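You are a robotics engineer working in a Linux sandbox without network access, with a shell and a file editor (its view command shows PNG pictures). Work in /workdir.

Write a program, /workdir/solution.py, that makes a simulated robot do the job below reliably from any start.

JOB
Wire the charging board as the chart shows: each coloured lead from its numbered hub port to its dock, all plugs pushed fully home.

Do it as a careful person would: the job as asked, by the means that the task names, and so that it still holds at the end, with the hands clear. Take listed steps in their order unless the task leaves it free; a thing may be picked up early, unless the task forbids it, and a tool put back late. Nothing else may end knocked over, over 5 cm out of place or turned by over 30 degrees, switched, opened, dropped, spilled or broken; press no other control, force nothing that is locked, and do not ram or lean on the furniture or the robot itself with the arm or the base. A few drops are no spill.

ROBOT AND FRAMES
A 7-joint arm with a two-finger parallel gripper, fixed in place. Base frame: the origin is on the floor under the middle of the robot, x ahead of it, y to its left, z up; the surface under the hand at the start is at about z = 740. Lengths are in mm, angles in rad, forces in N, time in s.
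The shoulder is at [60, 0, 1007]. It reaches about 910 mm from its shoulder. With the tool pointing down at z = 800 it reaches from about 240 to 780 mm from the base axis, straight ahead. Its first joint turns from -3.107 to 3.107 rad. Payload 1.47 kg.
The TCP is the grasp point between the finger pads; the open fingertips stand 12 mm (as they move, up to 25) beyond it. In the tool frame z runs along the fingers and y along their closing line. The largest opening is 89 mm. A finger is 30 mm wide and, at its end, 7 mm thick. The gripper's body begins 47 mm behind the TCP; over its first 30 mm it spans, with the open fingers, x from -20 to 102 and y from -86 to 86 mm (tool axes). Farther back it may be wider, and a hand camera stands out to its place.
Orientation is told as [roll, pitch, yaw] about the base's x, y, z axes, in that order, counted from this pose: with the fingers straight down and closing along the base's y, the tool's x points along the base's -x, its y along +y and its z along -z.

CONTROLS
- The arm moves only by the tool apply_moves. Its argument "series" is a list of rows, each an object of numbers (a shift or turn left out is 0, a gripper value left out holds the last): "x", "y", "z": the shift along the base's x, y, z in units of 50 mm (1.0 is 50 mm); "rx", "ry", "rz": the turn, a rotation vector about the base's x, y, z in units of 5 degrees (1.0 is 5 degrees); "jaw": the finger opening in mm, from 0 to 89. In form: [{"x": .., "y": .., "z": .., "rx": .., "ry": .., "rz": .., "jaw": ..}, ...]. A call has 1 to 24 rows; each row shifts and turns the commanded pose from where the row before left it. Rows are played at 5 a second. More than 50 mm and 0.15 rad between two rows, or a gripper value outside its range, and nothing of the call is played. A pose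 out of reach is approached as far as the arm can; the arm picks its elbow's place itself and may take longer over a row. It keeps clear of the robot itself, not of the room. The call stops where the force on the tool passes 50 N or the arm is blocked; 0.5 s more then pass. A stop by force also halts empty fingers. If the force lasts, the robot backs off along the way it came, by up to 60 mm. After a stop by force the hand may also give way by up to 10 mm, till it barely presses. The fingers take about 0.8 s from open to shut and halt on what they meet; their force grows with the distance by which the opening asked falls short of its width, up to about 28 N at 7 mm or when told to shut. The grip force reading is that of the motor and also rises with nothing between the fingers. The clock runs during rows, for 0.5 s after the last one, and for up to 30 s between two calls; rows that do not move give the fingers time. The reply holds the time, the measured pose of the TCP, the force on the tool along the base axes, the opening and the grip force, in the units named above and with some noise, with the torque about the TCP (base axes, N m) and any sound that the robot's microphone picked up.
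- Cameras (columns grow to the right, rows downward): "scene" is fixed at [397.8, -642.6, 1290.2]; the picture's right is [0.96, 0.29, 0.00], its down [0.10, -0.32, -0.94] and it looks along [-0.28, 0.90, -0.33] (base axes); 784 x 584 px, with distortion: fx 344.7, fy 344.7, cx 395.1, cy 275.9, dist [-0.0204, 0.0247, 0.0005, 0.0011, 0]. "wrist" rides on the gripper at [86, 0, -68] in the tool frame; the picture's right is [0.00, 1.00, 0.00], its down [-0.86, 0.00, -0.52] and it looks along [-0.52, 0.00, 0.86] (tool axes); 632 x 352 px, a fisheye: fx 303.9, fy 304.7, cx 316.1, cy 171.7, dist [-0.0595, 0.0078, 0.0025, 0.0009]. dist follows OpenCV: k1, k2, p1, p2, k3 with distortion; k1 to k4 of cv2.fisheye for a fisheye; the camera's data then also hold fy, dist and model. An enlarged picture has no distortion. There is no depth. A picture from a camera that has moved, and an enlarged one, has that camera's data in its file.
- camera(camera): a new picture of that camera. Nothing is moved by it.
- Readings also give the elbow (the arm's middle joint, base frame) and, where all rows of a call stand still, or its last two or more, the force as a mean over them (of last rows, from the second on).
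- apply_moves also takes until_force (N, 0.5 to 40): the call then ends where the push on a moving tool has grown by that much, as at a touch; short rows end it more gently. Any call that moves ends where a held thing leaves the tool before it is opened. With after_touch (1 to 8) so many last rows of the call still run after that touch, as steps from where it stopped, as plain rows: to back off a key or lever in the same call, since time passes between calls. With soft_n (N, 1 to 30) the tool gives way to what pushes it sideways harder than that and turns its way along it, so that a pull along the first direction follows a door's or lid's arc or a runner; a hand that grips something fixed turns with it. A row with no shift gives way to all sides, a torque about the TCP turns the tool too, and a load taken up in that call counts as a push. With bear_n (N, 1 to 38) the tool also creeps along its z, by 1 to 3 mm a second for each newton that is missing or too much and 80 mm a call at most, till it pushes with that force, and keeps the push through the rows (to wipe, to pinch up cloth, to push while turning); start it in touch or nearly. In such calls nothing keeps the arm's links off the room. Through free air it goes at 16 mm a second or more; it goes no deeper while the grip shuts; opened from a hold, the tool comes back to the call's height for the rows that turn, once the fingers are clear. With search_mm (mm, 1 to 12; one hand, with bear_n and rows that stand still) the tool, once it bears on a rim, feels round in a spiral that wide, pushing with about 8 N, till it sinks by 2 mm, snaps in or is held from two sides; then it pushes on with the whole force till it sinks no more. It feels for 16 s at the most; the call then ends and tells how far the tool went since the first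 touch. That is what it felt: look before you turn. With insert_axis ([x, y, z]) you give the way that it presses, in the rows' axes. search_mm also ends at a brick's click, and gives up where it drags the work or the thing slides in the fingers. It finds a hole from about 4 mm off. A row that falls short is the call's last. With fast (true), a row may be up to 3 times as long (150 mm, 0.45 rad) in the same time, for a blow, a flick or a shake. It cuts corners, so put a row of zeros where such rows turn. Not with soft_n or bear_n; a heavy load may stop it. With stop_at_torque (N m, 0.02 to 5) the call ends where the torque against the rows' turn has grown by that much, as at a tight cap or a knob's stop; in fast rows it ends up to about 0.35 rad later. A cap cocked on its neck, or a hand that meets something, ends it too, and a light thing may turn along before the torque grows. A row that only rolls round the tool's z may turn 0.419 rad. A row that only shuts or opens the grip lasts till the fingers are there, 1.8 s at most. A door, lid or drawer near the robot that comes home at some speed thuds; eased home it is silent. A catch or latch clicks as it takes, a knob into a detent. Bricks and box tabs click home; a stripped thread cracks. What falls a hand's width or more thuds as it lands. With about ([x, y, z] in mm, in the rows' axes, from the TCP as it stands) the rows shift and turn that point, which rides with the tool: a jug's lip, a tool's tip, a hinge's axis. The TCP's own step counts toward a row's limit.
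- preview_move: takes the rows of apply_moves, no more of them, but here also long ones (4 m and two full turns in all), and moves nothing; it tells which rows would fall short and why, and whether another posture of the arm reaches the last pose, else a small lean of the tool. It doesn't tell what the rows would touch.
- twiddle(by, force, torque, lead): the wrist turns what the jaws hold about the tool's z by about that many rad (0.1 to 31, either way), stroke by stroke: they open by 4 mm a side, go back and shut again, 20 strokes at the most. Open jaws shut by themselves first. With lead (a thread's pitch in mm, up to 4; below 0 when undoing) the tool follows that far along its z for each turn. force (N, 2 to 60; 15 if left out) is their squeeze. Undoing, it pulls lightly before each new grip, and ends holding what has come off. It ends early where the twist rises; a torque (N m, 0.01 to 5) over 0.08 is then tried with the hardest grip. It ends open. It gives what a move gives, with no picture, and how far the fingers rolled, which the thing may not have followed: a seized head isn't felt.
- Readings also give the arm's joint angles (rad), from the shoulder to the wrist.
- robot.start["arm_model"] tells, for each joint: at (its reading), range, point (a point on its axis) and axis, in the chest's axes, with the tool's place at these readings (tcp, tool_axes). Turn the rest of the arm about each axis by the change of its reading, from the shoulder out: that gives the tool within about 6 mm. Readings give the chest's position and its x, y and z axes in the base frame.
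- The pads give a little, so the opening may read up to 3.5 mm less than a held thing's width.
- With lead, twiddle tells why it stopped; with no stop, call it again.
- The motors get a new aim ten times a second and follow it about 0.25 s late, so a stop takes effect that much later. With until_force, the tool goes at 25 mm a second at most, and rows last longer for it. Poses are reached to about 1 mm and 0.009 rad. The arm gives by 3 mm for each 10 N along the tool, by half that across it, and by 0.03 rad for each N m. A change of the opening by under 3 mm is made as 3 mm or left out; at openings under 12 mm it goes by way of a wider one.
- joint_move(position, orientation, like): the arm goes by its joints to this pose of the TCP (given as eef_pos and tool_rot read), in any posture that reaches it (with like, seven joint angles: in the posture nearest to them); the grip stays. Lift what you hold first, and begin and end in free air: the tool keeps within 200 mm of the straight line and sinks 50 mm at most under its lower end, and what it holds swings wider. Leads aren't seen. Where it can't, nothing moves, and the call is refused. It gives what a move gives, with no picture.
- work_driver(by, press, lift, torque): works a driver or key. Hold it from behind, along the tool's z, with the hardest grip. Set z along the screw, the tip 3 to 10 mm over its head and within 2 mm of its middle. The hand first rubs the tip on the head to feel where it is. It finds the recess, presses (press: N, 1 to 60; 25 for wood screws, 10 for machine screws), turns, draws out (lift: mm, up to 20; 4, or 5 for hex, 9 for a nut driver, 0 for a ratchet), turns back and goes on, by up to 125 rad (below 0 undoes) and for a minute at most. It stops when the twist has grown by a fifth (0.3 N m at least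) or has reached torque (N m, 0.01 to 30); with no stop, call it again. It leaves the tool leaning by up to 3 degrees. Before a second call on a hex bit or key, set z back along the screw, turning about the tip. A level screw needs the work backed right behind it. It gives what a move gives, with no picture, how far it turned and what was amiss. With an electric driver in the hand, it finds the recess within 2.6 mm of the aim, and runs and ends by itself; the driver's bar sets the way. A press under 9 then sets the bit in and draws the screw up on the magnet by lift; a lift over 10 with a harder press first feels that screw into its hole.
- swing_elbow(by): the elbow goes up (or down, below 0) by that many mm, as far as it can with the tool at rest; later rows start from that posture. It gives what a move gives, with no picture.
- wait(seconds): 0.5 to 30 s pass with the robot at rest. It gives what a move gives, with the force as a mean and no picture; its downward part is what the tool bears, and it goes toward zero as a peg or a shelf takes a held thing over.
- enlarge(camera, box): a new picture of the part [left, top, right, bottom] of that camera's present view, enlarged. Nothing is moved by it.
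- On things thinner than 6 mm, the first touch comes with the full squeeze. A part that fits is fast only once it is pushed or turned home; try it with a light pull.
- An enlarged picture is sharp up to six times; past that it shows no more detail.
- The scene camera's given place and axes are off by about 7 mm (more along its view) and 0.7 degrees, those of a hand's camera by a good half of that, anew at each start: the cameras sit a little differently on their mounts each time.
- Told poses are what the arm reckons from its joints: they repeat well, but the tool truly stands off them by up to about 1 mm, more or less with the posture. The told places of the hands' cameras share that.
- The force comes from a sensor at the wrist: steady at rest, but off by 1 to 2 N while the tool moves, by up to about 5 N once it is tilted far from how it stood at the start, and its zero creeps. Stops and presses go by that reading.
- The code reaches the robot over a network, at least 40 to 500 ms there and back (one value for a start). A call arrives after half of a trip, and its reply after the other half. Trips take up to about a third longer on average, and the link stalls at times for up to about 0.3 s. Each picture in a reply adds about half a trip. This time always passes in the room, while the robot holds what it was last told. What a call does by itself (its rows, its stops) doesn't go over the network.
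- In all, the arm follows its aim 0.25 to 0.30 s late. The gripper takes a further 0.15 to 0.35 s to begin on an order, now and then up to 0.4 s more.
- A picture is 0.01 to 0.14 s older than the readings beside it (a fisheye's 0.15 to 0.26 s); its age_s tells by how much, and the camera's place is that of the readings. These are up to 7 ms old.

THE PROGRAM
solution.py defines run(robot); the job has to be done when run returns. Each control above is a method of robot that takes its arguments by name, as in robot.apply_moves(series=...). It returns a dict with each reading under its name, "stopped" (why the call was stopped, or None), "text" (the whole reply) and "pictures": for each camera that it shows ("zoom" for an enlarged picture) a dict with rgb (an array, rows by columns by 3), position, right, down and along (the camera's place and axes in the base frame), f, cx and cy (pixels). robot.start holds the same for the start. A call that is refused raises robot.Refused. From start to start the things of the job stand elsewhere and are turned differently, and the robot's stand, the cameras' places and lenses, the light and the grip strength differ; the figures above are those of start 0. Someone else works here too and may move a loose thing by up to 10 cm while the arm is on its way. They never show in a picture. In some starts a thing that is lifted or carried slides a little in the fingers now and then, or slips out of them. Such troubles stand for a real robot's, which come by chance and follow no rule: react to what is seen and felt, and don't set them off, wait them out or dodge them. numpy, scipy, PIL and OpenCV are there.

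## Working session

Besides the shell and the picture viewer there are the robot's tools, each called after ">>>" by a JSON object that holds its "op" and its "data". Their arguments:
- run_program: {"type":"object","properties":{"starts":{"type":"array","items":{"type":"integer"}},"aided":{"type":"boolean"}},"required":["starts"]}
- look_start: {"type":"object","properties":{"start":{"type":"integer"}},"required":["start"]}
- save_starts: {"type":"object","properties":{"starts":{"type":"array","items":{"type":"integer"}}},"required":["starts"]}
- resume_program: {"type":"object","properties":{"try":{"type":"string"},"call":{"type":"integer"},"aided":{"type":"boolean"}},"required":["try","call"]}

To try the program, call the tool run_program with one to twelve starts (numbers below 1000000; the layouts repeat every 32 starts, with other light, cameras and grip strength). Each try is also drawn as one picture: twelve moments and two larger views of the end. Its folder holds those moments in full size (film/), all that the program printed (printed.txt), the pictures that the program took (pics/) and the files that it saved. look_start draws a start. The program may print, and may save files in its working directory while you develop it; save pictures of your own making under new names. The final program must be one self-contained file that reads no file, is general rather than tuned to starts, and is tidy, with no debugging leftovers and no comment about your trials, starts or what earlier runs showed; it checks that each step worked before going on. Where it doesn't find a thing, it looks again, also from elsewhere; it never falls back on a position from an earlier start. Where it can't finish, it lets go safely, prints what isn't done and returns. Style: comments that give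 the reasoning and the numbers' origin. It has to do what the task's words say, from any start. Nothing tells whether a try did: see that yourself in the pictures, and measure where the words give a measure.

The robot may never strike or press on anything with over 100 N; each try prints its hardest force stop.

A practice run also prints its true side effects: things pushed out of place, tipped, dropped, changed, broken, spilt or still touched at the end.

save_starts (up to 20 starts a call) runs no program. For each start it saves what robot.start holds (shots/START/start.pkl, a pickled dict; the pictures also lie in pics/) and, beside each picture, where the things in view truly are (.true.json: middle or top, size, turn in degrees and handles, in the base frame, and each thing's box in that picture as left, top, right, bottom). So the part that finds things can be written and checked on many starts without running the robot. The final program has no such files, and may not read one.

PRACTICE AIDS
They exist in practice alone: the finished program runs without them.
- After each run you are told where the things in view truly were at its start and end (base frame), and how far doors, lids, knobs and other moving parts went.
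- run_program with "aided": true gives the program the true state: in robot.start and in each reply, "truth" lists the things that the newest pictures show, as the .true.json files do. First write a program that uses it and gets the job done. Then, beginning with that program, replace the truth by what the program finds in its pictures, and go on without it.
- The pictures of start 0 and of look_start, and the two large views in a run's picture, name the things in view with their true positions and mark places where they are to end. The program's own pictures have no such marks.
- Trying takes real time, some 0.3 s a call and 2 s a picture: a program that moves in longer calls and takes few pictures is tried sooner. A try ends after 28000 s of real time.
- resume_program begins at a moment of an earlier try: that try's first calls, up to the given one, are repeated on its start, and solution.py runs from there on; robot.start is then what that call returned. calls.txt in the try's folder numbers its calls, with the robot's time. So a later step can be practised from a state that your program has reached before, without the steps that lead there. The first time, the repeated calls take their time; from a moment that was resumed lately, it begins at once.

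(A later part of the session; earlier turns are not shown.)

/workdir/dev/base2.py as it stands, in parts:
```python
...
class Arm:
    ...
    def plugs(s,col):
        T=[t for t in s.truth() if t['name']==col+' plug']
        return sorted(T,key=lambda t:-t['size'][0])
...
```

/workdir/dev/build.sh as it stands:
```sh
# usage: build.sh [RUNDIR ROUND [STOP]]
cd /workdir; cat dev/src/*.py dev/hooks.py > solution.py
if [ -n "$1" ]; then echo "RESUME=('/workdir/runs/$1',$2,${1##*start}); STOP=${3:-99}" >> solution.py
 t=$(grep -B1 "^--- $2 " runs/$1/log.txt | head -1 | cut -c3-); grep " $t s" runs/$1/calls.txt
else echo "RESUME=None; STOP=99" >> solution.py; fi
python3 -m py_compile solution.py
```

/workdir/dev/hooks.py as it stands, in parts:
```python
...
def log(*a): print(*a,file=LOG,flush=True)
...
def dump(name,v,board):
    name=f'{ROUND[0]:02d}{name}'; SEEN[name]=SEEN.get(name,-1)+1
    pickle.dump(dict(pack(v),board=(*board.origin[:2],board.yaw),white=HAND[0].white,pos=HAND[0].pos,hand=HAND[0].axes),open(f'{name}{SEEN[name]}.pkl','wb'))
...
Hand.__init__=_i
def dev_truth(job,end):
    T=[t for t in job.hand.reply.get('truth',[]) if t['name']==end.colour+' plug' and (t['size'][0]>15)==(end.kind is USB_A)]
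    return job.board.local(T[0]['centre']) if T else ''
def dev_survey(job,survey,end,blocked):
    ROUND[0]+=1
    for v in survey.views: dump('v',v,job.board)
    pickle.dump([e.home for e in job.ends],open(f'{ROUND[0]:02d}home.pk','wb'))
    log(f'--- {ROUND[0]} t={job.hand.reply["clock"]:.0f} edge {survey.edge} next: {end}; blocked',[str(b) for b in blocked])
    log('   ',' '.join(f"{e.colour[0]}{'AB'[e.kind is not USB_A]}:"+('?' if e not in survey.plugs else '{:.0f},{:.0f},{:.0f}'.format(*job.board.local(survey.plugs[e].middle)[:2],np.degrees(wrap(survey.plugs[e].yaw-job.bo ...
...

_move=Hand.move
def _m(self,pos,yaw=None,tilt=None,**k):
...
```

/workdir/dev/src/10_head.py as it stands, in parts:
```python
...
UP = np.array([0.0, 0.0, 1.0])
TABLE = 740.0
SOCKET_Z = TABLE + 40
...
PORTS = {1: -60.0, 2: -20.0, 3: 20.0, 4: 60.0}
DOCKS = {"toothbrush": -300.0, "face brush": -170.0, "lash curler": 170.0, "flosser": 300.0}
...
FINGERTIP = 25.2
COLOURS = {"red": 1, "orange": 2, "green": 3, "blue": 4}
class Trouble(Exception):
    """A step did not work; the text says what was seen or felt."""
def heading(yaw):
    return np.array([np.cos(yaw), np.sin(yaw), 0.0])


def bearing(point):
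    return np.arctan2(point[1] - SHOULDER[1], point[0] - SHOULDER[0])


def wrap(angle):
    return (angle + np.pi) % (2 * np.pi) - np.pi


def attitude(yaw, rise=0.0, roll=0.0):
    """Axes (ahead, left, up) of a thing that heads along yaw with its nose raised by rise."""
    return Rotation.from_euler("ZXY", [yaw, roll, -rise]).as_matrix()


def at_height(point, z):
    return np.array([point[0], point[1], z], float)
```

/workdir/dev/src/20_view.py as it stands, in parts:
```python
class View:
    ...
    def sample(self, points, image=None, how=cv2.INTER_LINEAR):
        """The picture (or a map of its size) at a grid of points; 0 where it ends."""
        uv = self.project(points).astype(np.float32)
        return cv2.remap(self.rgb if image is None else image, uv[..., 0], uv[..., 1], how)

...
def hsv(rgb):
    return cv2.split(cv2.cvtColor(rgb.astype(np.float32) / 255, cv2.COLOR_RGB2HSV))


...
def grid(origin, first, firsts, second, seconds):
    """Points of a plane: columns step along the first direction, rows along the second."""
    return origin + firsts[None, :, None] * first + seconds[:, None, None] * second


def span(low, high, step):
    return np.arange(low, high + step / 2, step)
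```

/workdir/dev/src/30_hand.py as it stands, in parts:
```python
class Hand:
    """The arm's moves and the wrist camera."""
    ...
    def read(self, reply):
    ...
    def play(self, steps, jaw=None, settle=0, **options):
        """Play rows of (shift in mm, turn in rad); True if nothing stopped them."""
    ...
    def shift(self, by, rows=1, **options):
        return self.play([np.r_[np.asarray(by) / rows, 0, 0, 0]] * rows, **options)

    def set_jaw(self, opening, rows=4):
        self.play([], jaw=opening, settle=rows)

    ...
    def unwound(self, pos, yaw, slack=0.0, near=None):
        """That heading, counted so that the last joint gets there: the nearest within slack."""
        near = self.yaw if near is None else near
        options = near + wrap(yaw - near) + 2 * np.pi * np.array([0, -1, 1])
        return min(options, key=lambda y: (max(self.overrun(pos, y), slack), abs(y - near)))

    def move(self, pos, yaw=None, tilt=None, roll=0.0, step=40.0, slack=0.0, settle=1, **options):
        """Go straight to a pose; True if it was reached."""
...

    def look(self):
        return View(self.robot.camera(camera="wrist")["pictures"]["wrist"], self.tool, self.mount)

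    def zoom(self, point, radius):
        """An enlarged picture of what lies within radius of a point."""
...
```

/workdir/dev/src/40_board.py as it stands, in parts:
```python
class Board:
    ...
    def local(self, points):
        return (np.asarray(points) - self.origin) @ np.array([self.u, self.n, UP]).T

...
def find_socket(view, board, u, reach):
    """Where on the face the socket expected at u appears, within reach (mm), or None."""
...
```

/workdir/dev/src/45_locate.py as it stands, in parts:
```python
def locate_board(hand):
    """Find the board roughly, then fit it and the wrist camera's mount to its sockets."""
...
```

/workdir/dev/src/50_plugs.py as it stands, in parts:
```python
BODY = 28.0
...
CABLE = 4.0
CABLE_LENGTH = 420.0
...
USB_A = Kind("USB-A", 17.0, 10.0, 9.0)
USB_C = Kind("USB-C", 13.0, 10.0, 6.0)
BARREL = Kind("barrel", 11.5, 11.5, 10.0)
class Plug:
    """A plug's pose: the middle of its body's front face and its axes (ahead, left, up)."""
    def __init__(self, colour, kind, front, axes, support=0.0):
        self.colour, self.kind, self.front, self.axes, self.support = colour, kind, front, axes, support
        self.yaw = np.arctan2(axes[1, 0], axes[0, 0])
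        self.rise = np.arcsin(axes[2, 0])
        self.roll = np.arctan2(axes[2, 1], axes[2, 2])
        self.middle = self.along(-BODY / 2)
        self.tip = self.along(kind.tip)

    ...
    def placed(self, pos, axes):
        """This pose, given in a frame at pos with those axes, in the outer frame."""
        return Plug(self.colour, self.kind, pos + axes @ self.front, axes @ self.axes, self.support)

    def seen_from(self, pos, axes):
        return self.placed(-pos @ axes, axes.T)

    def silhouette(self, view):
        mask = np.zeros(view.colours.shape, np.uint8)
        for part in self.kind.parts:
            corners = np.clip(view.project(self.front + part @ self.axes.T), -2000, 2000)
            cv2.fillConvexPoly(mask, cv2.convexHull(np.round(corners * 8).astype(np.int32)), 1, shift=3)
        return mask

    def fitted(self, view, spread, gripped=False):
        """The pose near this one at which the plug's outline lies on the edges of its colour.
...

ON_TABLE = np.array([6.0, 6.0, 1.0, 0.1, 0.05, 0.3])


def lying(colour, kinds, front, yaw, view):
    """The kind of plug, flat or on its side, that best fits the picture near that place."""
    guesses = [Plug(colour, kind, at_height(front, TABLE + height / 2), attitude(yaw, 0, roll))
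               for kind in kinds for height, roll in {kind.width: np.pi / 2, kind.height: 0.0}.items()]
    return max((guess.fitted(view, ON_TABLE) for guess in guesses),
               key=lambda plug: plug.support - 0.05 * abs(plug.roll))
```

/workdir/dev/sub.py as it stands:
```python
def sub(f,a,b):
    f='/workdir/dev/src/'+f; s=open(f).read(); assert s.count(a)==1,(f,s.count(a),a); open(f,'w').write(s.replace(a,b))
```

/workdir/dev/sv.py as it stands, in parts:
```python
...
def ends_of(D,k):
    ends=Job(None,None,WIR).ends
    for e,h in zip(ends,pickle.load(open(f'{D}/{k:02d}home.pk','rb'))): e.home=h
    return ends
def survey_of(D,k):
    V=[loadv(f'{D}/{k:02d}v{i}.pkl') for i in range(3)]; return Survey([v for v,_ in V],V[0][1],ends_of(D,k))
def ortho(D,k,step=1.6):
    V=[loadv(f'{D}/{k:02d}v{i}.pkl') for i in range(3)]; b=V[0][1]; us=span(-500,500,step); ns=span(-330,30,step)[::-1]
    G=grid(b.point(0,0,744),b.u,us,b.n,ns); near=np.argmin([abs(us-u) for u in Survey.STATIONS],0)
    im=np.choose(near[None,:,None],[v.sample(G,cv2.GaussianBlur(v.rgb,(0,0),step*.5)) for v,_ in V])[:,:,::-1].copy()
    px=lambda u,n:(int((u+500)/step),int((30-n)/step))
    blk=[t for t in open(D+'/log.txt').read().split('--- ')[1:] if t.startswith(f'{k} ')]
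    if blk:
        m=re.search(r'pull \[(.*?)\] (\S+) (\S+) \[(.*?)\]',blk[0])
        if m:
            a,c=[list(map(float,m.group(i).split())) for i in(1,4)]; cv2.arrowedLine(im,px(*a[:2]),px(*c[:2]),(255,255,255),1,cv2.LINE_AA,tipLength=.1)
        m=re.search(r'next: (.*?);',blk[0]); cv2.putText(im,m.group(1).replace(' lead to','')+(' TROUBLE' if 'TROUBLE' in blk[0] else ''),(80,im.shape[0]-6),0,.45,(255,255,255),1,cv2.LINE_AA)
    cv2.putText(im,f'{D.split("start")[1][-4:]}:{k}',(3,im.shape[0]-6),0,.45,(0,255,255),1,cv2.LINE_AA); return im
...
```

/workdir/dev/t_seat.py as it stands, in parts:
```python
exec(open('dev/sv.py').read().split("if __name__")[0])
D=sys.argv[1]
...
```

```bash
cd /workdir; cp -r dev/src dev/src_014; cat > dev/src/60_survey.py <<'E'


class End:
    """One end of a lead, and the socket that it belongs in."""

    def __init__(self, colour, kind, u, name):
        self.colour, self.kind, self.u, self.name = colour, kind, u, name
        self.home = False
        self.other = None

    def __str__(self):
        return f"{self.colour} plug for {self.name}"

    def seated(self, board):
        return Plug(self.colour, self.kind, board.socket(self.u), attitude(board.yaw))


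GRIP = 21.0


class Grasp:
    """Where the fingers come down on the table, their heading and their opening."""

    def __init__(self, point, yaw, opening):
        self.point, self.yaw, self.opening = at_height(point, TABLE), yaw, opening

    def area(self, alongs, sides):
        return grid(self.point, heading(self.yaw), np.array(alongs), heading(self.yaw + np.pi / 2), np.array(sides))

    def tcp(self, tilt):
        """The TCP's place when the fingertips touch the table."""
        return self.point + UP * 15 * abs(np.sin(tilt)) + attitude(self.yaw, tilt)[:, 2] * FINGERTIP


def grasp_of(plug):
    return Grasp(plug.along(-GRIP), plug.yaw, (plug.kind.height if plug.on_side else plug.kind.width) + 10)


class Survey:
    """A map of the leads on the table before the board, at 1 mm a pixel."""

    US = span(-500, 500, 1)
    NS = span(-330, 10, 1)
    STATIONS = (-270, 0, 270)

    def __init__(self, views, board, ends, failed):
        self.board, self.views, self.failed = board, views, failed
        self.points = grid(board.point(0, 0, TABLE + 4), board.u, self.US, board.n, self.NS)
        self.edge = self.table_edge(views[1])
        self.seated = {}
        for end in ends:
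            plug = end.seated(board).fitted(views[self.station(end.u)], IN_SOCKET)
            if plug.support > (0.35 if end.home else 0.6):
                self.seated[end] = plug
        maps = [view.sample(self.points, view.colours, cv2.INTER_NEAREST) for view in views]
        self.colours = np.choose(self.station(self.US), maps)
        self.colours[self.NS > -1] = 0
        self.plugs = {}
        for colour in COLOURS:
            loose = [end for end in ends if end.colour == colour and end not in self.seated]
            if loose:
                self.assign(loose, [plug for view, u in zip(views, self.STATIONS) for plug in self.spot(view, u, loose)])

    def station(self, u):
        return np.argmin([abs(u - station) for station in self.STATIONS], axis=0)

    def table_edge(self, view):
        _, saturation, value = hsv(view.sample(self.points[:, abs(self.US) < 150]))
        grey = ((saturation < 0.22) & (value > 0.6 * np.median(value))).mean(axis=1) > 0.5
        return self.NS[np.argmax(np.cumsum(0.5 - grey))]

    def cells(self, points):
        """Row and column of the map for each point."""
        u, n, _ = np.moveaxis(self.board.local(points), -1, 0)
        return (np.clip(np.round(n - self.NS[0]).astype(int), 0, len(self.NS) - 1),
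                np.clip(np.round(u - self.US[0]).astype(int), 0, len(self.US) - 1))

    def spot(self, view, station, loose):
        """Plugs of a lead in one view: thick places of its colour, tried with a template and then fitted."""
        colour = loose[0].colour
        colours = view.colours.copy()
        for plug in self.seated.values():
            colours[cv2.dilate(plug.silhouette(view), np.ones((7, 7), np.uint8)) > 0] = 9
        colours = view.sample(self.points, colours, cv2.INTER_NEAREST)
        own = (colours == COLOURS[colour]).astype(np.float32)
        cover = np.maximum(own, 0.4 * (colours > 0))
        thick = (cv2.blur(own, (9, 9)) > 0.7) & (abs(self.US - station) < 160 + abs(self.US) // 4) & (self.NS[:, None] < 0)
        middles = self.points[::2, ::2][thick[::2, ::2]]
        if not len(middles):
            return []
        inside = list(product(range(-12, 13, 3), (-4, 0, 4))) + list(product(range(-27, -14, 2), (-1, 1)))
        outside = (list(product((17, 19), (-4, -2, 0, 2, 4))) + list(product((-25, -22, -19), (-8, -6, 6, 8)))
                   + list(product((-10, -3, 3, 10), (-12, 12))))
        yaws = np.radians(np.arange(0, 360, 7.5))
        scores = np.zeros((len(yaws), len(middles)))
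        for score, yaw in zip(scores, yaws):
            for offsets, seen, weight in ((inside, cover, 1.0), (outside, own, -0.7)):
                score += weight * seen[self.cells(middles[:, None] + offsets @ attitude(yaw)[:, :2].T)].mean(axis=1)
        found = []
        while scores.max() > 0.6 and len(found) < 5:
            i, j = np.unravel_index(scores.argmax(), scores.shape)
            front = middles[j] + heading(yaws[i]) * BODY / 2
            found.append(lying(colour, [end.kind for end in loose], front, yaws[i], view))
            scores[np.ix_(np.cos(yaws - yaws[i]) > 0, np.linalg.norm(middles - middles[j], axis=1) < 14)] = 0
        return found

    def assign(self, loose, found):
        taken = []
        for plug in sorted(found, key=lambda plug: -plug.support):
            end = next(end for end in loose if end.kind is plug.kind)
            if plug.support > 0.5 and end not in self.plugs and all(np.linalg.norm(plug.middle - t) > 10 for t in taken):
                self.plugs[end] = plug
                taken.append(plug.middle)

    def trace(self, plug):
        """Points 4 mm apart, from a plug's front along its cable for as long as that can be followed."""
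        own = np.maximum(self.colours == COLOURS[plug.colour], 0.6 * (self.colours > 0))
        own = cv2.GaussianBlur(own, (0, 0), 1.2)
        path = [at_height(plug.along(-x), TABLE) for x in span(0, BODY + 8, 4)]
        yaw, turns = plug.yaw + np.pi, span(-0.6, 0.6, 0.06)
        while len(path) < (CABLE_LENGTH + BODY) / 4:
            ways = np.array([heading(yaw + turn) for turn in turns])
            scores = own[self.cells(path[-1] + ways[:, None] * span(3, 13, 2)[:, None])].mean(axis=1) - 0.3 * turns ** 2
            if scores.max() < 0.35:
                break
            yaw += turns[scores.argmax()]
            path.append(path[-1] + 4 * heading(yaw))
        return np.array(path)

    def reachable(self, grasp):
        """Whether the hand gets there past the board, the things on it and the seated plugs."""
        half = grasp.opening / 2
        knuckles = self.board.local(grasp.area((-15, 15), (-half - 52, half + 52)))
        body = self.board.local(grasp.area((-103, 55), (-86, 86)))
        u, n, _ = self.board.local(grasp.area((-17, 0, 17), span(-half - 34, half + 34, 4))).T
        return (knuckles[..., 1].max() < -3 and body[..., 1].max() < 36 + 40 * abs(np.sin(2 * (grasp.yaw - self.board.yaw)))
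                and self.board.local(grasp.point)[1] > self.edge + 4
                and not any(np.any((abs(u - end.u) < 11) & (n > -48)) for end in self.seated))

    def open_to(self, grasp, colour):
        """Whether the fingers would come down on the bare table, with that lead alone between them."""
        if any(np.linalg.norm(grasp.point - point) < 10 for point in self.failed) or not self.reachable(grasp):
            return False
        sides = span(-grasp.opening / 2 - 8, grasp.opening / 2 + 8, 1)
        seen = self.colours[self.cells(grasp.area(span(-17, 17, 1), sides))]
        own = (seen == COLOURS[colour]) & (abs(sides) < grasp.opening / 2 - 1)[:, None]
        return np.sum((seen > 0) & ~own) < 8

    def can_grip(self, end):
        return end in self.plugs and self.open_to(grasp_of(self.plugs[end]), end.colour)

    def pinch_at(self, point, yaw, width, colour):
        """The narrowest free grasp on a lead that runs through the point along yaw, or None."""
        ways = product((10, 18, 28), (0, 0.3, -0.3, 0.55, -0.55), (0, np.pi))
        grasps = (Grasp(point, yaw + twist + flip, width + gap) for gap, twist, flip in ways)
        return next((grasp for grasp in grasps if self.open_to(grasp, colour)), None)

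    def pinches(self, end, dice):
        """Free grasps on a lead, each with the path from the plug to it where that could be followed."""
        found = []
        path = self.trace(self.plugs[end]) if end in self.plugs else []
        for i in range(5, len(path) - 4):
            chord = path[i - 4] - path[i + 4]
            grasp = self.pinch_at(path[i], np.arctan2(chord[1], chord[0]), end.kind.width if i < 12 else CABLE, end.colour)
            if grasp is not None:
                found.append((grasp, path[:i + 1]))
            if len(found) > 24:
                break
        if found:
            return found[::4]
        own = self.points[self.colours == COLOURS[end.colour]]
        for point in dice.permutation(own)[:60]:
            near = own[np.linalg.norm(own - point, axis=1) < 12]
            way = np.linalg.svd(near - near.mean(axis=0), full_matrices=False)[2][0]
            grasp = self.pinch_at(near.mean(axis=0), np.arctan2(way[1], way[0]), CABLE, end.colour)
            if grasp is not None and self.board.local(point)[1] < -70:
                return [(grasp, None)]
        raise Trouble(f"the {end.colour} lead has no free place to take hold of")

    def room(self, colour, path):
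        """For each cell, how far it is from the board, the table's edge and all leads but this stretch of one."""
        stretch = np.zeros_like(self.colours)
        cv2.polylines(stretch, [np.array(self.cells(path)[::-1], np.int32).T], False, 1, 40)
        free = (self.colours == 0) | (stretch > 0) & (self.colours == COLOURS[colour])
        room = cv2.distanceTransform(free.astype(np.uint8), cv2.DIST_L2, 3)
        return np.minimum(room, np.minimum(-55 - self.NS, self.NS - self.edge)[:, None])

    def plan_pull(self, end, dice):
        """A pinch on the lead and a place to draw it to, such that its plug comes to lie in the clear."""
        places = self.points[::15, ::15].reshape(-1, 3)
        u, n, _ = self.board.local(places).T
        places = places[(abs(u) < 440) & (n < -85) & (n > self.edge + 40)] - 4 * UP
        tether = np.linalg.norm(places - self.board.point(end.other.u, -40, TABLE), axis=1) * (end.other in self.seated)
        plans = []
        for grasp, path in self.pinches(end, dice):
            way = places - grasp.point
            distance = np.linalg.norm(way, axis=1) + 1e-6
            if path is None:
                room = self.room(end.colour, [grasp.point] * 2)
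                scores = np.minimum(room[self.cells(places)], 50) - 0.2 * abs(distance - 150) - np.maximum(tether - 250, 0)
            else:
                room = self.room(end.colour, path)
                length = 4.0 * (len(path) - 6)
                back = path[5] - places
                apart = np.linalg.norm(back, axis=1, keepdims=True) + 1e-6
                stiff = np.exp(-(length / 90) ** 2)
                ends_at = stiff * (path[5] + way) + (1 - stiff) * (places + back * np.minimum(length / apart, 1))
                along = way @ (path[-1] - path[-5]) / (16 * distance)
                scores = (np.minimum(room[self.cells(ends_at)], 50) + 0.3 * np.minimum(room[self.cells(places)], 25)
                          - 0.04 * distance - 0.04 * length + 15 * np.minimum(along - 0.3, 0) - 100 * (distance < 40)
                          - np.maximum(tether + length - CABLE_LENGTH + 50, 0))
            scores += dice.normal(0, 1.5, len(places))
            plans.append((scores.max(), grasp, places[scores.argmax()]))
        return max(plans, key=lambda plan: plan[0])[1:]
E
cat > dev/src/70_job.py <<'E'


TILT = 0.1
GAP = 1.5


class Job:
    def __init__(self, hand, board, wiring):
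        self.hand, self.board = hand, board
        self.dice = np.random.default_rng(0)
        self.failed = []
        self.grasp = None
        self.ends = []
        for port, (colour, dock) in wiring.items():
            small = USB_C if abs(DOCKS[dock]) < 200 else BARREL
            pair = End(colour, USB_A, PORTS[port], f"port {port}"), End(colour, small, DOCKS[dock], dock)
            pair[0].other, pair[1].other = pair[::-1]
            self.ends += pair

    def work(self):
        queue, tries = None, 0
        for _ in range(60):
            try:
                survey = self.survey()
                queue = queue or self.order(survey)
                todo = [end for end in queue if not end.home]
                dev_survey(self, survey, todo[:1]) #DEV
                if not todo:
                    return
                end = todo[0]
                tries += 1
                if tries % 8 == 0:
                    queue.sort(key=lambda e: e.colour == end.colour)
                if self.advance(end, survey):
                    tries = 0
            except Trouble as trouble:
                print(trouble)
                log('TROUBLE', trouble) #DEV
                if self.grasp is not None:
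                    self.failed.append(self.grasp.point)
                self.let_go()

    def order(self, survey):
        def nearness(end):
            return max([self.board.local(p.middle)[1] for p in survey.plugs.values() if p.colour == end.colour] + [-400])

        return sorted(self.ends, key=nearness, reverse=True)

    def advance(self, end, survey):
        """Take the next step with one end of a lead; True if that has plugged it in."""
        other = survey.plugs.get(end.other)
        if end in survey.seated:
            return self.connect(end, self.draw_out(end, survey.seated[end]))
        if end.kind is USB_A and other is not None and not survey.reachable(grasp_of(other)):
            return self.pull(*survey.plan_pull(end.other, self.dice))
        if not survey.can_grip(end):
            return self.pull(*survey.plan_pull(end, self.dice))
        plug = self.examine(end, survey.plugs[end])
        if plug.on_side:
            return self.tip_over(plug)
        return self.connect(end, self.pick(plug))

    def survey(self):
        hand, board = self.hand, self.board
        self.grasp = None
        self.back_off()
        u = board.local(hand.pos)[0]
        hand.move(board.point(np.clip(u, -270, 270), -180, TABLE + 340), settle=0)
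        views = {}
        for station in sorted(Survey.STATIONS, reverse=bool(u > 0)):
            pose = board.point(station, -180, TABLE + 340), board.yaw + np.pi, -0.31
            if not views:
                hand.straighten(*pose)
            if not hand.move(*pose, jaw=89, settle=2):
                raise Trouble("the arm does not get to its lookout")
            views[station] = hand.zoom(board.point(station, -150, TABLE), 230)
        survey = Survey([views[u] for u in Survey.STATIONS], board, self.ends, self.failed)
        for end in self.ends:
            end.home = end.home and end in survey.seated and board.local(survey.seated[end].front)[1] > -GAP
        return survey

    def back_off(self):
        """Straight up from among the leads, then away from the things on the board."""
        hand = self.hand
        u, n, z = self.board.local(hand.pos)
        if z < TABLE + 95:
            hand.move(at_height(hand.pos, TABLE + 95), step=12, settle=0)
        if n > -130:
            hand.move(self.board.point(u, -140, max(z, TABLE + 130)), settle=0)

    def socket_yaw(self, end, near):
        slack = 0.45 if end.kind is USB_A else 0.25
        return self.hand.unwound(self.board.socket(end.u), self.board.yaw, slack, near)

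    def hover(self, grasp, yaw, tilt, height=70):
        hand = self.hand
        self.grasp = grasp
        above = grasp.tcp(tilt)
        u, n, _ = self.board.local(above)
        hand.move(self.board.point(u, min(n, -130), TABLE + 170), yaw, tilt, slack=0.5, jaw=grasp.opening, settle=0)
        if not hand.move(above + height * UP, yaw, tilt, step=25, slack=0.5, settle=3):
            raise Trouble("the arm does not get over the lead")
        self.unloaded = hand.force

    def close_on(self, grasp, tilt):
        """Feel for the table and shut the fingers just above it."""
        hand = self.hand
        low = grasp.tcp(tilt)
        hand.move(low + 50 * UP, grasp.yaw, tilt, slack=0.5, jaw=grasp.opening, settle=0)
        if hand.move(low + 6 * UP, grasp.yaw, tilt, step=5, slack=0.5, until_force=2.5):
            hand.move(low - 4 * UP, grasp.yaw, tilt, step=1.5, slack=0.5, until_force=2.5)
        height = hand.pos[2] - low[2]
        log('  touch', f'{height:.1f}', (hand.pos - low) @ hand.axes) #DEV
        if height > 2.2:
            raise Trouble(f"the fingers met something {height:.0f} mm above the table")
        hand.shift(UP, settle=1)
        hand.set_jaw(0, 5)
        log('  grip', hand.width, hand.reply['finger_force']) #DEV
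        if hand.width < 1.5:
            raise Trouble("the fingers shut on nothing")

    def guarded(self, pos, yaw=None, tilt=None, **options):
        """Move with a lead in hand; stop before a snag could draw a seated plug."""
        hand = self.hand
        for _ in range(2):
            if hand.move(pos, yaw, tilt, step=20, slack=0.5, until_force=4, **options):
                return
            reason = hand.reply["stopped"] or "out of reach"
            hand.play([], settle=3)
            log('  stop', self.board.local(hand.pos), hand.force - self.unloaded, hand.width, reason[:70]) #DEV
            if hand.width < 1.5 or np.linalg.norm(hand.force - self.unloaded) > 2:
                break
        raise Trouble(f"the move with the lead ended early: {reason}")

    def let_go(self):
        """Lay down what the fingers hold, away from the board, and open them."""
        hand, board = self.hand, self.board
        if 1.5 < hand.width < 20 and hand.reply["finger_force"] > 5:
            u, n, z = board.local(hand.pos)
            if z > TABLE + FINGERTIP + 8:
                if n > -110:
                    hand.move(board.point(u, -110, z), step=10, slack=0.5, until_force=15)
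                hand.move(at_height(hand.pos, TABLE + FINGERTIP - 2), step=5, slack=0.5, until_force=2.5)
            hand.set_jaw(hand.width + 9)
        elif hand.width < 12:
            hand.set_jaw(14)
        self.back_off()

    def pull(self, grasp, place):
        hand = self.hand
        log('pull', self.board.local(grasp.point), f'{np.degrees(wrap(grasp.yaw - self.board.yaw)):.0f} {grasp.opening:.0f}', self.board.local(place)) #DEV
        self.hover(grasp, hand.unwound(grasp.point, grasp.yaw), 0.0)
        self.close_on(grasp, 0.0)
        self.guarded(hand.pos + 18 * UP)
        self.guarded(place + (FINGERTIP + 25) * UP)
        self.let_go()

    def examine(self, end, plug):
        """Hover over a plug and find its pose anew from close by."""
        hand = self.hand
        log('connect', end) #DEV
        yaw = hand.unwound(plug.middle, plug.yaw, 0.15, self.socket_yaw(end, self.board.yaw - np.pi))
        self.hover(grasp_of(plug), yaw, TILT)
        view = hand.zoom(plug.middle, 40)
        dump('h', view, self.board) #DEV
        before = plug #DEV
        plug = lying(end.colour, [end.kind, end.other.kind], plug.front, plug.yaw, view)
        log('  hover', plug.kind.name, f'{plug.support:.2f}', self.board.local(plug.middle), plug.middle - before.middle, np.degrees([plug.rise, plug.roll])) #DEV
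        if plug.support < 0.6 or plug.kind is not end.kind:
            raise Trouble(f"the {end} is not where it was seen")
        return plug

    def tip_over(self, plug):
        """Roll a plug that lies on its narrow side past its balance, and let it fall flat."""
        hand, board = self.hand, self.board
        self.close_on(grasp_of(plug), 0.0)
        self.guarded(hand.pos + 18 * UP)
        u, n, z = board.local(hand.pos)
        tips = board.point(u, min(n, -140), z - FINGERTIP)
        self.guarded(tips + FINGERTIP * UP)
        roll = self.dice.choice([-0.8, 0.8])
        log('  tip over', roll) #DEV
        self.guarded(tips + attitude(hand.yaw, 0, roll)[:, 2] * FINGERTIP, roll=roll)
        hand.set_jaw(hand.width + 14)
        hand.move(hand.pos + 50 * hand.axes[:, 2], roll=roll, step=10, slack=0.5)

    def pick(self, plug):
        """Grip a plug by its body and lift it; returns its pose in the hand."""
        hand = self.hand
        self.close_on(grasp_of(plug), TILT)
        held = self.gripped(plug)
        u, n, z = self.board.local(hand.pos)
        self.guarded(hand.pos + 20 * UP)
        self.guarded(self.board.point(u, min(n, -100), z + 60))
        return held

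    def gripped(self, plug):
        hand = self.hand
        if abs(hand.width - plug.kind.width) > 0.8:
            raise Trouble(f"the grip on the {plug.colour} plug reads {hand.width} mm")
        held = plug.seen_from(hand.pos, hand.axes)
        return Plug(plug.colour, plug.kind, held.front * [1, 0, 1], attitude(0, held.rise))

    def draw_out(self, end, plug):
        """Take a plug that isn't fully home out of its socket; returns its pose in the hand."""
        hand = self.hand
        log('draw out', end, self.board.local(plug.front)) #DEV
        grasp, height = grasp_of(plug), SOCKET_Z - TABLE - 5
        self.hover(grasp, self.socket_yaw(end, self.board.yaw - np.pi), TILT, height + 40)
        if not hand.move(grasp.tcp(TILT) + height * UP, step=5, slack=0.5, until_force=4):
            raise Trouble(f"the fingers do not get round the {end}")
        hand.set_jaw(0, 5)
        held = self.gripped(plug)
        hand.shift(-25 * self.board.n, 10, settle=1)
        self.guarded(hand.pos + 25 * UP)
        return held

    def connect(self, end, held):
        hand, board = self.hand, self.board
        yaw = self.socket_yaw(end, hand.yaw)
        log('  turn', f'{np.degrees(yaw - hand.yaw):.0f}') #DEV
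        socket = board.socket(end.u)
        self.guarded(self.place_for(held, socket - 70 * board.n + 25 * UP), yaw, tilt_for(held))
        self.guarded(self.place_for(held, socket - 25 * board.n + 25 * UP))
        self.guarded(self.place_for(held, socket - 16 * board.n))
        for across, up in ((0, 0), (0, 0), (0, 1), (0, -1), (1, 0), (-1, 0)):
            held, target, ray = self.sight(end, held)
            target = target + ray * self.feel_face(held, target) + across * board.u + up * UP
            if self.push_home(end, held, target):
                hand.set_jaw(end.kind.width + 9)
                end.home = True
                return True
            hand.shift(-12 * board.n, 4, settle=1)
        raise Trouble(f"the {end} does not go in")

    def place_for(self, held, tip):
        """The TCP's place that puts the held plug's tip there, square to the board."""
        return tip - attitude(self.board.yaw, tilt_for(held)) @ held.tip

    def set_tip(self, held, tip, **options):
        return self.hand.move(self.place_for(held, tip), self.board.yaw, tilt_for(held), slack=1.0, **options)

    def sight(self, end, held):
        """From one picture: how the plug sits in the hand, where its socket is, and the line of sight."""
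        hand, board = self.hand, self.board
        socket = board.socket(end.u)
        for _ in range(3):
            self.set_tip(held, socket - 10 * board.n, step=5, settle=2, until_force=4)
            view = hand.zoom(socket - 25 * board.n, 30)
            dump('s', view, board) #DEV
            plug = in_fingers(held.placed(hand.pos, hand.axes), view)
            before = held #DEV
            held = plug.seen_from(hand.pos, hand.axes)
            seen = find_socket(view, board, end.u, 4)
            log('  sight', f'{plug.support:.2f}', held.tip, held.tip - before.tip, f'{np.degrees(plug.rise):.1f}', None if seen is None else board.local(seen) - [end.u, 0, SOCKET_Z], hand.width, np.round(hand.reply['joint angles'], 1)) #DEV
            if plug.support < 0.6 or abs(held.rise + tilt_for(held)) > 0.08 or held.front[0] < 17:
                raise Trouble(f"the {end} has slid in the fingers")
            if seen is not None and np.linalg.norm(plug.tip + 10 * board.n - seen) < 2.5:
                return held, seen, (seen - view.centre) / ((seen - view.centre) @ board.n)
        raise Trouble(f"the socket for the {end} is not to be seen")

    def offset(self, held, target):
        """The tip's place from target, along the board's axes."""
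        tip = held.placed(self.hand.pos, self.hand.axes).tip
        return self.board.local(tip) - self.board.local(target)

    def feel_face(self, held, target):
        """How much farther than reckoned the tip goes till it touches the face above the socket."""
        hand, board = self.hand, self.board
        self.set_tip(held, target + 8 * UP - 6 * board.n, step=4)
        self.set_tip(held, target + 8 * UP - 4 * board.n, settle=3)
        zero = hand.force #DEV
        hand.shift(11 * board.n, 22, until_force=2.5)
        hand.shift(1.5 * board.n, settle=2)
        deeper = self.offset(held, target)[1]
        log('  face', self.offset(held, target), f'{(hand.force - zero) @ board.n:.1f}') #DEV
        hand.shift(-6 * board.n, 2)
        if deeper > 6:
            raise Trouble("the tip did not meet the face where it should")
        return deeper

    def push_home(self, end, held, target):
        hand, board = self.hand, self.board
        axes = np.array([board.u, board.n, UP])
        self.set_tip(held, target - 5 * board.n, step=4)
        self.set_tip(held, target - 3 * board.n)
        self.set_tip(held, target - 1.5 * board.n, settle=3)
        zero, hand.heard = hand.force, ""
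        trace = [self.offset(held, target)] #DEV
        for _ in range(24):
            side, push, lift = axes @ (hand.force - zero) * [1, -1, 1]
            depth = self.offset(held, target)[1]
            trace.append(f"{depth:.1f}/{push:.0f}" + '*' * ('snap' in hand.heard)) #DEV
            if "snap" in hand.heard and push > 15 or push > 38 or push > 14 and depth < 1.0 or depth > end.kind.tip + 3:
                break
            hand.shift(np.array([0.3 * side, 2.2 if push > 2 else 1.2, 0.3 * lift + 0.4 * (push > 2)]) @ axes, settle=1)
        for _ in range(4):
            side, push, lift = axes @ (hand.force - zero)
            if max(abs(side), abs(push), abs(lift)) < 2:
                break
            hand.shift(np.array([0.3 * side, 0.45 * push + 0.17 * lift, 0.3 * lift + 0.17 * push]) @ axes, 2, settle=1)
        log('  push', *trace, 'end', self.offset(held, target), axes @ (hand.force - zero)) #DEV
        return "snap" in hand.heard and "pop" not in hand.heard


def tilt_for(held):
    """The hand's tilt that levels the held plug, as far as the hand's body stays off the docks."""
    return np.clip(-held.rise, 0.05, 0.3)


def run(robot):
    hand = Hand(robot)
    board = locate_board(hand)
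    log('mount', hand.mount[:3], hand.mount[3:] * 100, board.origin, np.degrees(board.yaw)) #DEV
    wiring = {1: ("blue", "face brush"), 2: ("orange", "toothbrush"), 3: ("green", "flosser"), 4: ("red", "lash curler")}
    job = Job(hand, board, wiring)
    job.work()
    print('rounds', ROUND[0], 'left', [str(e) for e in job.ends if not e.home]) #DEV
E
python3 - <<'E'
import sys; sys.path.insert(0,'dev')
from sub import sub
sub('50_plugs.py',"""        self.middle = self.along(-BODY / 2)
""","""        self.on_side = abs(self.roll) > np.pi / 4
        self.middle = self.along(-BODY / 2)
""")
sub('50_plugs.py',"""ON_TABLE = np.array([6.0, 6.0, 1.0, 0.1, 0.05, 0.3])
""","""ON_TABLE = np.array([6.0, 6.0, 1.0, 0.1, 0.05, 0.3])
IN_HAND = np.array([3.0, 3.0, 2.0, 0.005, 0.15, 0.005])
IN_SOCKET = np.array([3.0, 2.0, 0.3, 0.02, 0.02, 0.02])
""")
open('dev/src/50_plugs.py','a').write('''

def in_fingers(plug, view):
    """The pose of a gripped plug, which may have slid along the pads since it was last seen."""
    fits = []
    for slide in (0, 4, -4, 8, -8):
        fits.append(Plug(plug.colour, plug.kind, plug.along(slide), plug.axes).fitted(view, IN_HAND, gripped=True))
        if fits[-1].support > 0.9:
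            break
    return max(fits, key=lambda fit: fit.support)
''')
sub('30_hand.py',"""    def look(self):""",'''    def straighten(self, pos, yaw, tilt):
        """Go to a pose in free air by the joints, into the posture with the elbow upright."""
        upright = [bearing(pos), -0.4, 0.0, 2.2, 0.0, 1.1, wrap(bearing(pos) - np.pi - yaw)]
        orientation = Rotation.from_matrix(attitude(yaw, tilt)).as_euler("xyz")
        try:
            self.read(self.robot.joint_move(position=pos.tolist(), orientation=orientation.tolist(), like=upright))
        except self.robot.Refused as refusal:
            print(refusal)

    def look(self):''')
s=open('dev/hooks.py').read()
a=s.index('def dev_truth'); b=s.index('_move=Hand.move')
s=s[:a]+'''def dev_survey(job,survey,todo):
    ROUND[0]+=1
    for v in survey.views: dump('v',v,job.board)
    pickle.dump([e.home for e in job.ends],open(f'{ROUND[0]:02d}home.pk','wb'))
    log(f'--- {ROUND[0]} t={job.hand.reply["clock"]:.0f} edge {survey.edge} next: {todo[0] if todo else None}; seated',*[f'{p.support:.2f}/{job.board.local(p.front)[1]:+.1f}' for p in survey.seated.values()],'POP'*('pop' in job.hand.heard))
    log('   ',' '.join(f"{e.colour[0]}{'AB'[e.kind is not USB_A]}:"+('?' if e not in survey.plugs else '{:.0f},{:.0f},{:.0f}'.format(*job.board.local(survey.plugs[e].middle)[:2],np.degrees(wrap(survey.plugs[e].yaw-job.board.yaw)))+f'({survey.plugs[e].support:.2f}'+'S'*int(survey.plugs[e].on_side)+')') for e in job.ends if not e.home))

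'''+s[b:]
open('dev/hooks.py','w').write(s)
s=open('dev/sv.py').read().replace("V[0][1],ends_of(D,k))","V[0][1],ends_of(D,k),[])").replace("' lead to'","' plug for'"); open('dev/sv.py','w').write(s)
E
cat > dev/t_plan.py <<'E'
exec(open('dev/sv.py').read().split("if __name__")[0])
import time
D=sys.argv[1]
for k in map(int,sys.argv[2:]):
    t=time.time(); S=survey_of(D,k); t1=time.time(); out=[]
    for e in [e for e in S.plugs]:
        ok=S.can_grip(e); s=f"{e.colour[0]}{'AB'[e.kind is not USB_A]}:"
        if ok: out.append(s+'ok'); continue
        try:
            g,p=S.plan_pull(e,np.random.default_rng(0)); out.append(s+f'{S.board.local(g.point)[:2].round()} {np.degrees(wrap(g.yaw-S.board.yaw)):.0f} o{g.opening:.0f} {S.board.local(p)[:2].round()}')
        except Trouble as x: out.append(s+str(x))
    print(k,f'{t1-t:.1f} {time.time()-t1:.1f}',*out)
E
python3 dev/t_plan.py runs/014_start0 1 2 5 6 8 12 13 14 16; python3 dev/t_plan.py runs/014_start13 1 6; sh dev/build.sh
```

```text
1 5.1 0.1 rB:[201. -59.] 39 o32 [  85. -225.] rA:ok oB:ok oA:ok gB:ok gA:ok bB:ok bA:ok
2 3.6 0.5 rB:[121. -45.] 21 o22 [  85. -180.] rA:[ 93. -54.] 40 o14 [  85. -165.] oA:[ -92. -185.] -114 o14 [-170. -210.] oB:[ -43. -145.] -79 o14 [-170. -225.] gB:ok gA:[-209. -197.] -74 o27 [-305. -105.] bB:[106. -91.] 11 o31 [  70. -150.]
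5 3.6 0.2 rB:[118. -49.] 28 o14 [ 280. -195.] rA:[ 88. -56.] 6 o27 [ 280. -195.] oB:[-134. -102.] -125 o14 [-230.  -90.] oA:[-104. -179.] -118 o14 [-170. -225.] gB:ok gA:ok bB:ok
6 3.4 0.6 rA:[ 61. -53.] -19 o27 [ 130. -165.] rB:[ 86. -68.] -21 o23 [ 130. -165.] oA:[ -22. -197.] -68 o14 [-170. -225.] oB:[ -52. -145.] -83 o14 [-395. -135.] gB:ok gA:ok
8 2.3 0.2 rB:[ 84. -73.] -6 o23 [ 130. -165.] oB:[ -16. -126.] 138 o22 [-125. -225.] oA:[  -9. -193.] -67 o27 [-155. -225.] gB:ok gA:ok
12 1.1 0.1 oA:[-103. -181.] 61 o14 [-245. -225.] gB:ok
13 1.0 0.3 oA:[-115. -173.] -117 o14 [-215. -225.] oB:[ -97. -131.] -122 o14 [-305. -210.]
14 1.6 0.1 oA:ok oB:[-138. -228.] 119 o32 [-140. -165.]
16 0.7 0.1 oB:[ -46. -203.] -93 o14 [-155. -225.]
1 4.9 0.2 rA:ok rB:[329. -25.] 2 o22 [ 400. -225.] oB:[-228.  -40.] -16 o32 [-425. -225.] oA:ok gB:ok gA:ok bB:ok bA:ok
6 4.4 0.1 rB:[307. -64.] -76 o14 [-365. -210.] rA:ok oB:ok oA:[-350. -244.] -65 o14 [-395. -225.] gA:ok gB:ok bB:ok bA:ok
```

```bash
cd /workdir; python3 - <<'E'
import sys; sys.path.insert(0,'dev')
from sub import sub
sub('60_survey.py',"- 100 * (distance < 40)\n","- 100 * (distance < 40)\n                          - 0.2 * np.maximum(distance - 220, 0)")
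sub('60_survey.py',"0)                          - np.maximum(tether","0) - np.maximum(tether")
sub('70_job.py',"self.advance(end, survey):","self.advance(end, survey, tries):")
sub('70_job.py',"def advance(self, end, survey):","def advance(self, end, survey, tries):")
sub('70_job.py',"if end.kind is USB_A and other is not None","if tries < 4 and other is not None")
E
sh dev/build.sh
```

```text
(no output)
```

>>> {"op": "run_program", "data": {"starts": [1,3,6,7,13,20]}}

```text
start 1: the program ran to its end; ended at 1282 s after 558 calls; force stops 0; side effects: none; picture: runs/017_start1/film.png
truly, at the start (base frame, mm): blue lead middle [367.0, 244.0, 743.0]; blue plug middle [241.0, 289.0, 745.0], turned 58.0 degrees; blue plug middle [274.0, 339.0, 745.0], turned 58.0 degrees; orange lead middle [188.0, 660.0, 743.0]; orange plug middle [219.0, 544.0, 745.0], turned -170.0 degrees; orange plug middle [278.0, 554.0, 746.0], turned -170.0 degrees; green lead middle [42.0, 628.0, 743.0]; green plug middle [110.0, 513.0, 745.0], turned -136.0 degrees; green plug middle [154.0, 554.0, 746.0], turned -136.0 degrees; red lead middle [456.0, 368.0, 743.0]; red plug middle [355.0, 421.0, 745.0], turned 75.0 degrees; red plug middle [371.0, 479.0, 745.0], turned 74.0 degrees; travel toothbrush middle [251.0, 732.0, 915.0], turned -49.0 degrees
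truly, at the end (base frame, mm): blue lead middle [301.0, 449.0, 762.0]; blue plug middle [353.0, 502.0, 780.0], turned -49.0 degrees; blue plug middle [280.0, 584.0, 780.0], turned -48.0 degrees; orange lead middle [238.0, 495.0, 758.0]; orange plug middle [380.0, 472.0, 780.0], turned -48.0 degrees; orange plug middle [195.0, 682.0, 780.0], turned -47.0 degrees; green lead middle [438.0, 326.0, 773.0]; green plug middle [406.0, 442.0, 780.0], turned -48.0 degrees; green plug middle [591.0, 233.0, 780.0], turned -51.0 degrees; red lead middle [357.0, 367.0, 762.0]; red plug middle [433.0, 412.0, 780.0], turned -49.0 degrees; red plug middle [504.0, 329.0, 780.0], turned -49.0 degrees; water flosser middle [647.0, 282.0, 907.0], turned -49.0 degrees; lash curler middle [561.0, 379.0, 864.0], turned -49.0 degrees
the arm does not get over the lead
the arm does not get over the lead
the move with the lead ended early: out of reach
the arm does not get over the lead
rounds 17 left []

start 3: the program ran to its end; ended at 1436 s after 679 calls; force stops 0; side effects: none; picture: runs/017_start3/film.png
truly, at the start (base frame, mm): blue lead middle [460.0, 178.0, 743.0]; blue plug middle [338.0, 231.0, 745.0], turned 54.0 degrees; blue plug middle [375.0, 278.0, 745.0], turned 54.0 degrees; orange lead middle [218.0, 477.0, 743.0]; orange plug middle [273.0, 356.0, 745.0], turned -142.0 degrees; orange plug middle [321.0, 392.0, 746.0], turned -142.0 degrees; green lead middle [73.0, 616.0, 743.0]; green plug middle [120.0, 491.0, 745.0], turned -146.0 degrees; green plug middle [170.0, 524.0, 746.0], turned -146.0 degrees; red lead middle [558.0, 266.0, 743.0]; red plug middle [465.0, 323.0, 745.0], turned 74.0 degrees; red plug middle [448.0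, 351.0, 745.0], turned 85.0 degrees; face brush middle [329.0, 654.0, 853.0], turned -48.0 degrees; travel toothbrush middle [244.0, 753.0, 915.0], turned -48.0 degrees; lash curler middle [560.0, 405.0, 864.0], turned -48.0 degrees
truly, at the end (base frame, mm): blue lead middle [248.0, 475.0, 766.0]; blue plug middle [350.0, 525.0, 781.0], turned -50.0 degrees; blue plug middle [275.0, 606.0, 780.0], turned 132.0 degrees; orange lead middle [233.0, 560.0, 770.0]; orange plug middle [377.0, 495.0, 779.0], turned -48.0 degrees; orange plug middle [189.0, 702.0, 780.0], turned -46.0 degrees; green lead middle [431.0, 303.0, 765.0]; green plug middle [404.0, 466.0, 780.0], turned -47.0 degrees; green plug middle [592.0, 259.0, 780.0], turned -50.0 degrees; red lead middle [372.0, 320.0, 757.0]; red plug middle [431.0, 436.0, 780.0], turned -48.0 degrees; red plug middle [504.0, 354.0, 780.0], turned -49.0 degrees; water flosser middle [647.0, 309.0, 907.0], turned -48.0 degrees; lash curler middle [560.0, 405.0, 864.0], turned -48.0 degrees
the move with the lead ended early: stopped in row 3: the force on the tool changed by as much as was asked; the commanded pose now lies on the row's line, as far along as the tool got
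the blue lead has no free place to take hold of
the blue lead has no free place to take hold of
the blue lead has no free place to take hold of
the blue lead has no free place to take hold of
the blue lead has no free place to take hold of
the blue lead has no free place to take hold of
the blue lead has no free place to take hold of
the blue lead has no free place to take hold of
the fingers met something 4 mm above the table
rounds 26 left []

start 6: the program ran to its end; ended at 1041 s after 519 calls; force stops 0; side effects: none; picture: runs/017_start6/film.png
truly, at the start (base frame, mm): blue lead middle [440.0, 139.0, 743.0]; blue plug middle [351.0, 238.0, 745.0], turned 29.0 degrees; blue plug middle [405.0, 266.0, 745.0], turned 29.0 degrees; orange lead middle [272.0, 460.0, 743.0]; orange plug middle [386.0, 390.0, 745.0], turned -108.0 degrees; orange plug middle [405.0, 446.0, 746.0], turned -109.0 degrees; green lead middle [180.0, 466.0, 743.0]; green plug middle [231.0, 342.0, 745.0], turned -145.0 degrees; green plug middle [279.0, 378.0, 746.0], turned -146.0 degrees; red lead middle [618.0, 109.0, 743.0]; red plug middle [546.0, 221.0, 745.0], turned 20.0 degrees; red plug middle [603.0, 240.0, 745.0], turned 20.0 degrees; face brush middle [459.0, 538.0, 853.0], turned -50.0 degrees; travel toothbrush middle [378.0, 639.0, 915.0], turned -50.0 degrees; lash curler middle [681.0, 280.0, 864.0], turned -50.0 degrees
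truly, at the end (base frame, mm): blue lead middle [434.0, 350.0, 784.0]; blue plug middle [476.0, 408.0, 780.0], turned -50.0 degrees; blue plug middle [404.0, 490.0, 780.0], turned -47.0 degrees; orange lead middle [391.0, 406.0, 789.0]; orange plug middle [502.0, 377.0, 779.0], turned -50.0 degrees; orange plug middle [322.0, 591.0, 780.0], turned -47.0 degrees; green lead middle [547.0, 228.0, 784.0]; green plug middle [528.0, 346.0, 780.0], turned -49.0 degrees; green plug middle [707.0, 133.0, 780.0], turned -52.0 degrees; red lead middle [510.0, 247.0, 774.0]; red plug middle [553.0, 316.0, 780.0], turned -50.0 degrees; red plug middle [623.0, 231.0, 780.0], turned -51.0 degrees; travel toothbrush middle [378.0, 639.0, 915.0], turned -50.0 degrees; face brush middle [459.0, 538.0, 853.0], turned -50.0 degrees
rounds 14 left []

start 7: the program ran to its end; ended at 1269 s after 674 calls; force stops 0; side effects: none; picture: runs/017_start7/film.png
truly, at the start (base frame, mm): blue lead middle [385.0, 264.0, 743.0]; blue plug middle [265.0, 322.0, 745.0], turned 51.0 degrees; blue plug middle [304.0, 368.0, 745.0], turned 51.0 degrees; orange lead middle [230.0, 515.0, 743.0]; orange plug middle [318.0, 415.0, 745.0], turned -125.0 degrees; orange plug middle [353.0, 464.0, 746.0], turned -125.0 degrees; green lead middle [82.0, 509.0, 743.0]; green plug middle [181.0, 419.0, 745.0], turned -119.0 degrees; green plug middle [211.0, 471.0, 746.0], turned -119.0 degrees; red lead middle [516.0, 284.0, 743.0]; red plug middle [414.0, 339.0, 745.0], turned 73.0 degrees; red plug middle [433.0, 396.0, 745.0], turned 72.0 degrees; lash curler middle [583.0, 340.0, 864.0], turned -49.0 degrees; water flosser middle [668.0, 242.0, 907.0], turned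 -49.0 degrees; face brush middle [357.0, 594.0, 853.0], turned -49.0 degrees; travel toothbrush middle [274.0, 694.0, 915.0], turned -49.0 degrees
truly, at the end (base frame, mm): blue lead middle [265.0, 454.0, 758.0]; blue plug middle [375.0, 464.0, 780.0], turned -49.0 degrees; blue plug middle [302.0, 546.0, 780.0], turned -49.0 degrees; orange lead middle [250.0, 500.0, 757.0]; orange plug middle [402.0, 434.0, 780.0], turned -49.0 degrees; orange plug middle [218.0, 645.0, 780.0], turned -49.0 degrees; green lead middle [486.0, 258.0, 775.0]; green plug middle [428.0, 403.0, 780.0], turned -47.0 degrees; green plug middle [612.0, 193.0, 780.0], turned -50.0 degrees; red lead middle [380.0, 278.0, 758.0]; red plug middle [455.0, 374.0, 780.0], turned -49.0 degrees; red plug middle [526.0, 290.0, 780.0], turned -49.0 degrees; travel toothbrush middle [274.0, 694.0, 915.0], turned -49.0 degrees; face brush middle [357.0, 594.0, 853.0], turned -49.0 degrees
the red plug for port 4 has slid in the fingers
the green plug for flosser is not where it was seen
the fingers met something 3 mm above the table
rounds 22 left []

start 13: the program ran to its end; ended at 1049 s after 553 calls; force stops 0; side effects: none; picture: runs/017_start13/film.png
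truly, at the start (base frame, mm): blue lead middle [512.0, 131.0, 743.0]; blue plug middle [379.0, 144.0, 745.0], turned 72.0 degrees; blue plug middle [399.0, 200.0, 745.0], turned 72.0 degrees; orange lead middle [312.0, 456.0, 743.0]; orange plug middle [373.0, 338.0, 745.0], turned -140.0 degrees; orange plug middle [419.0, 377.0, 746.0], turned -140.0 degrees; green lead middle [189.0, 372.0, 743.0]; green plug middle [283.0, 278.0, 745.0], turned -122.0 degrees; green plug middle [315.0, 328.0, 746.0], turned -122.0 degrees; red lead middle [594.0, 204.0, 743.0]; red plug middle [478.0, 252.0, 745.0], turned 65.0 degrees; red plug middle [504.0, 306.0, 745.0], turned 65.0 degrees; lash curler middle [614.0, 320.0, 864.0], turned -46.0 degrees; water flosser middle [705.0, 227.0, 907.0], turned -46.0 degrees
truly, at the end (base frame, mm): blue lead middle [286.0, 415.0, 757.0]; blue plug middle [400.0, 433.0, 780.0], turned -46.0 degrees; blue plug middle [322.0, 511.0, 780.0], turned -46.0 degrees; orange lead middle [269.0, 462.0, 758.0]; orange plug middle [428.0, 404.0, 780.0], turned -46.0 degrees; orange plug middle [232.0, 605.0, 780.0], turned -46.0 degrees; green lead middle [493.0, 214.0, 772.0]; green plug middle [456.0, 375.0, 780.0], turned -45.0 degrees; green plug middle [651.0, 175.0, 779.0], turned -47.0 degrees; red lead middle [418.0, 240.0, 757.0]; red plug middle [484.0, 347.0, 780.0], turned -46.0 degrees; red plug middle [559.0, 267.0, 780.0], turned -46.0 degrees; water flosser middle [705.0, 227.0, 907.0], turned -46.0 degrees; lash curler middle [614.0, 320.0, 864.0], turned -46.0 degrees
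the fingers met something 3 mm above the table
rounds 16 left []

start 20: the program ran to its end; ended at 1201 s after 649 calls; force stops 0; side effects: none; picture: runs/017_start20/film.png
truly, at the start (base frame, mm): blue lead middle [565.0, 201.0, 743.0]; blue plug middle [445.0, 258.0, 745.0], turned 52.0 degrees; blue plug middle [483.0, 305.0, 745.0], turned 52.0 degrees; orange lead middle [190.0, 653.0, 744.0]; orange plug middle [239.0, 547.0, 745.0], turned -163.0 degrees; orange plug middle [296.0, 564.0, 746.0], turned -163.0 degrees; green lead middle [133.0, 586.0, 743.0]; green plug middle [148.0, 453.0, 745.0], turned -161.0 degrees; green plug middle [205.0, 472.0, 746.0], turned -161.0 degrees; red lead middle [402.0, 258.0, 744.0]; red plug middle [296.0, 336.0, 745.0], turned 39.0 degrees; red plug middle [343.0, 373.0, 745.0], turned 39.0 degrees; lash curler middle [563.0, 423.0, 864.0], turned -44.0 degrees; water flosser middle [657.0, 332.0, 907.0], turned -44.0 degrees; face brush middle [318.0, 658.0, 853.0], turned -44.0 degrees
truly, at the end (base frame, mm): blue lead middle [300.0, 483.0, 770.0]; blue plug middle [347.0, 530.0, 780.0], turned -44.0 degrees; blue plug middle [267.0, 606.0, 780.0], turned 136.0 degrees; orange lead middle [208.0, 520.0, 757.0]; orange plug middle [375.0, 502.0, 780.0], turned -45.0 degrees; orange plug middle [175.0, 697.0, 780.0], turned -43.0 degrees; green lead middle [443.0, 309.0, 770.0]; green plug middle [404.0, 474.0, 780.0], turned -44.0 degrees; green plug middle [604.0, 279.0, 780.0], turned -45.0 degrees; red lead middle [378.0, 333.0, 760.0]; red plug middle [432.0, 446.0, 780.0], turned -45.0 degrees; red plug middle [511.0, 368.0, 780.0], turned -44.0 degrees; water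 flosser middle [657.0, 332.0, 907.0], turned -44.0 degrees; lash curler middle [563.0, 423.0, 864.0], turned -44.0 degrees
the fingers met something 3 mm above the table
the blue plug for port 1 is not where it was seen
rounds 21 left []
```

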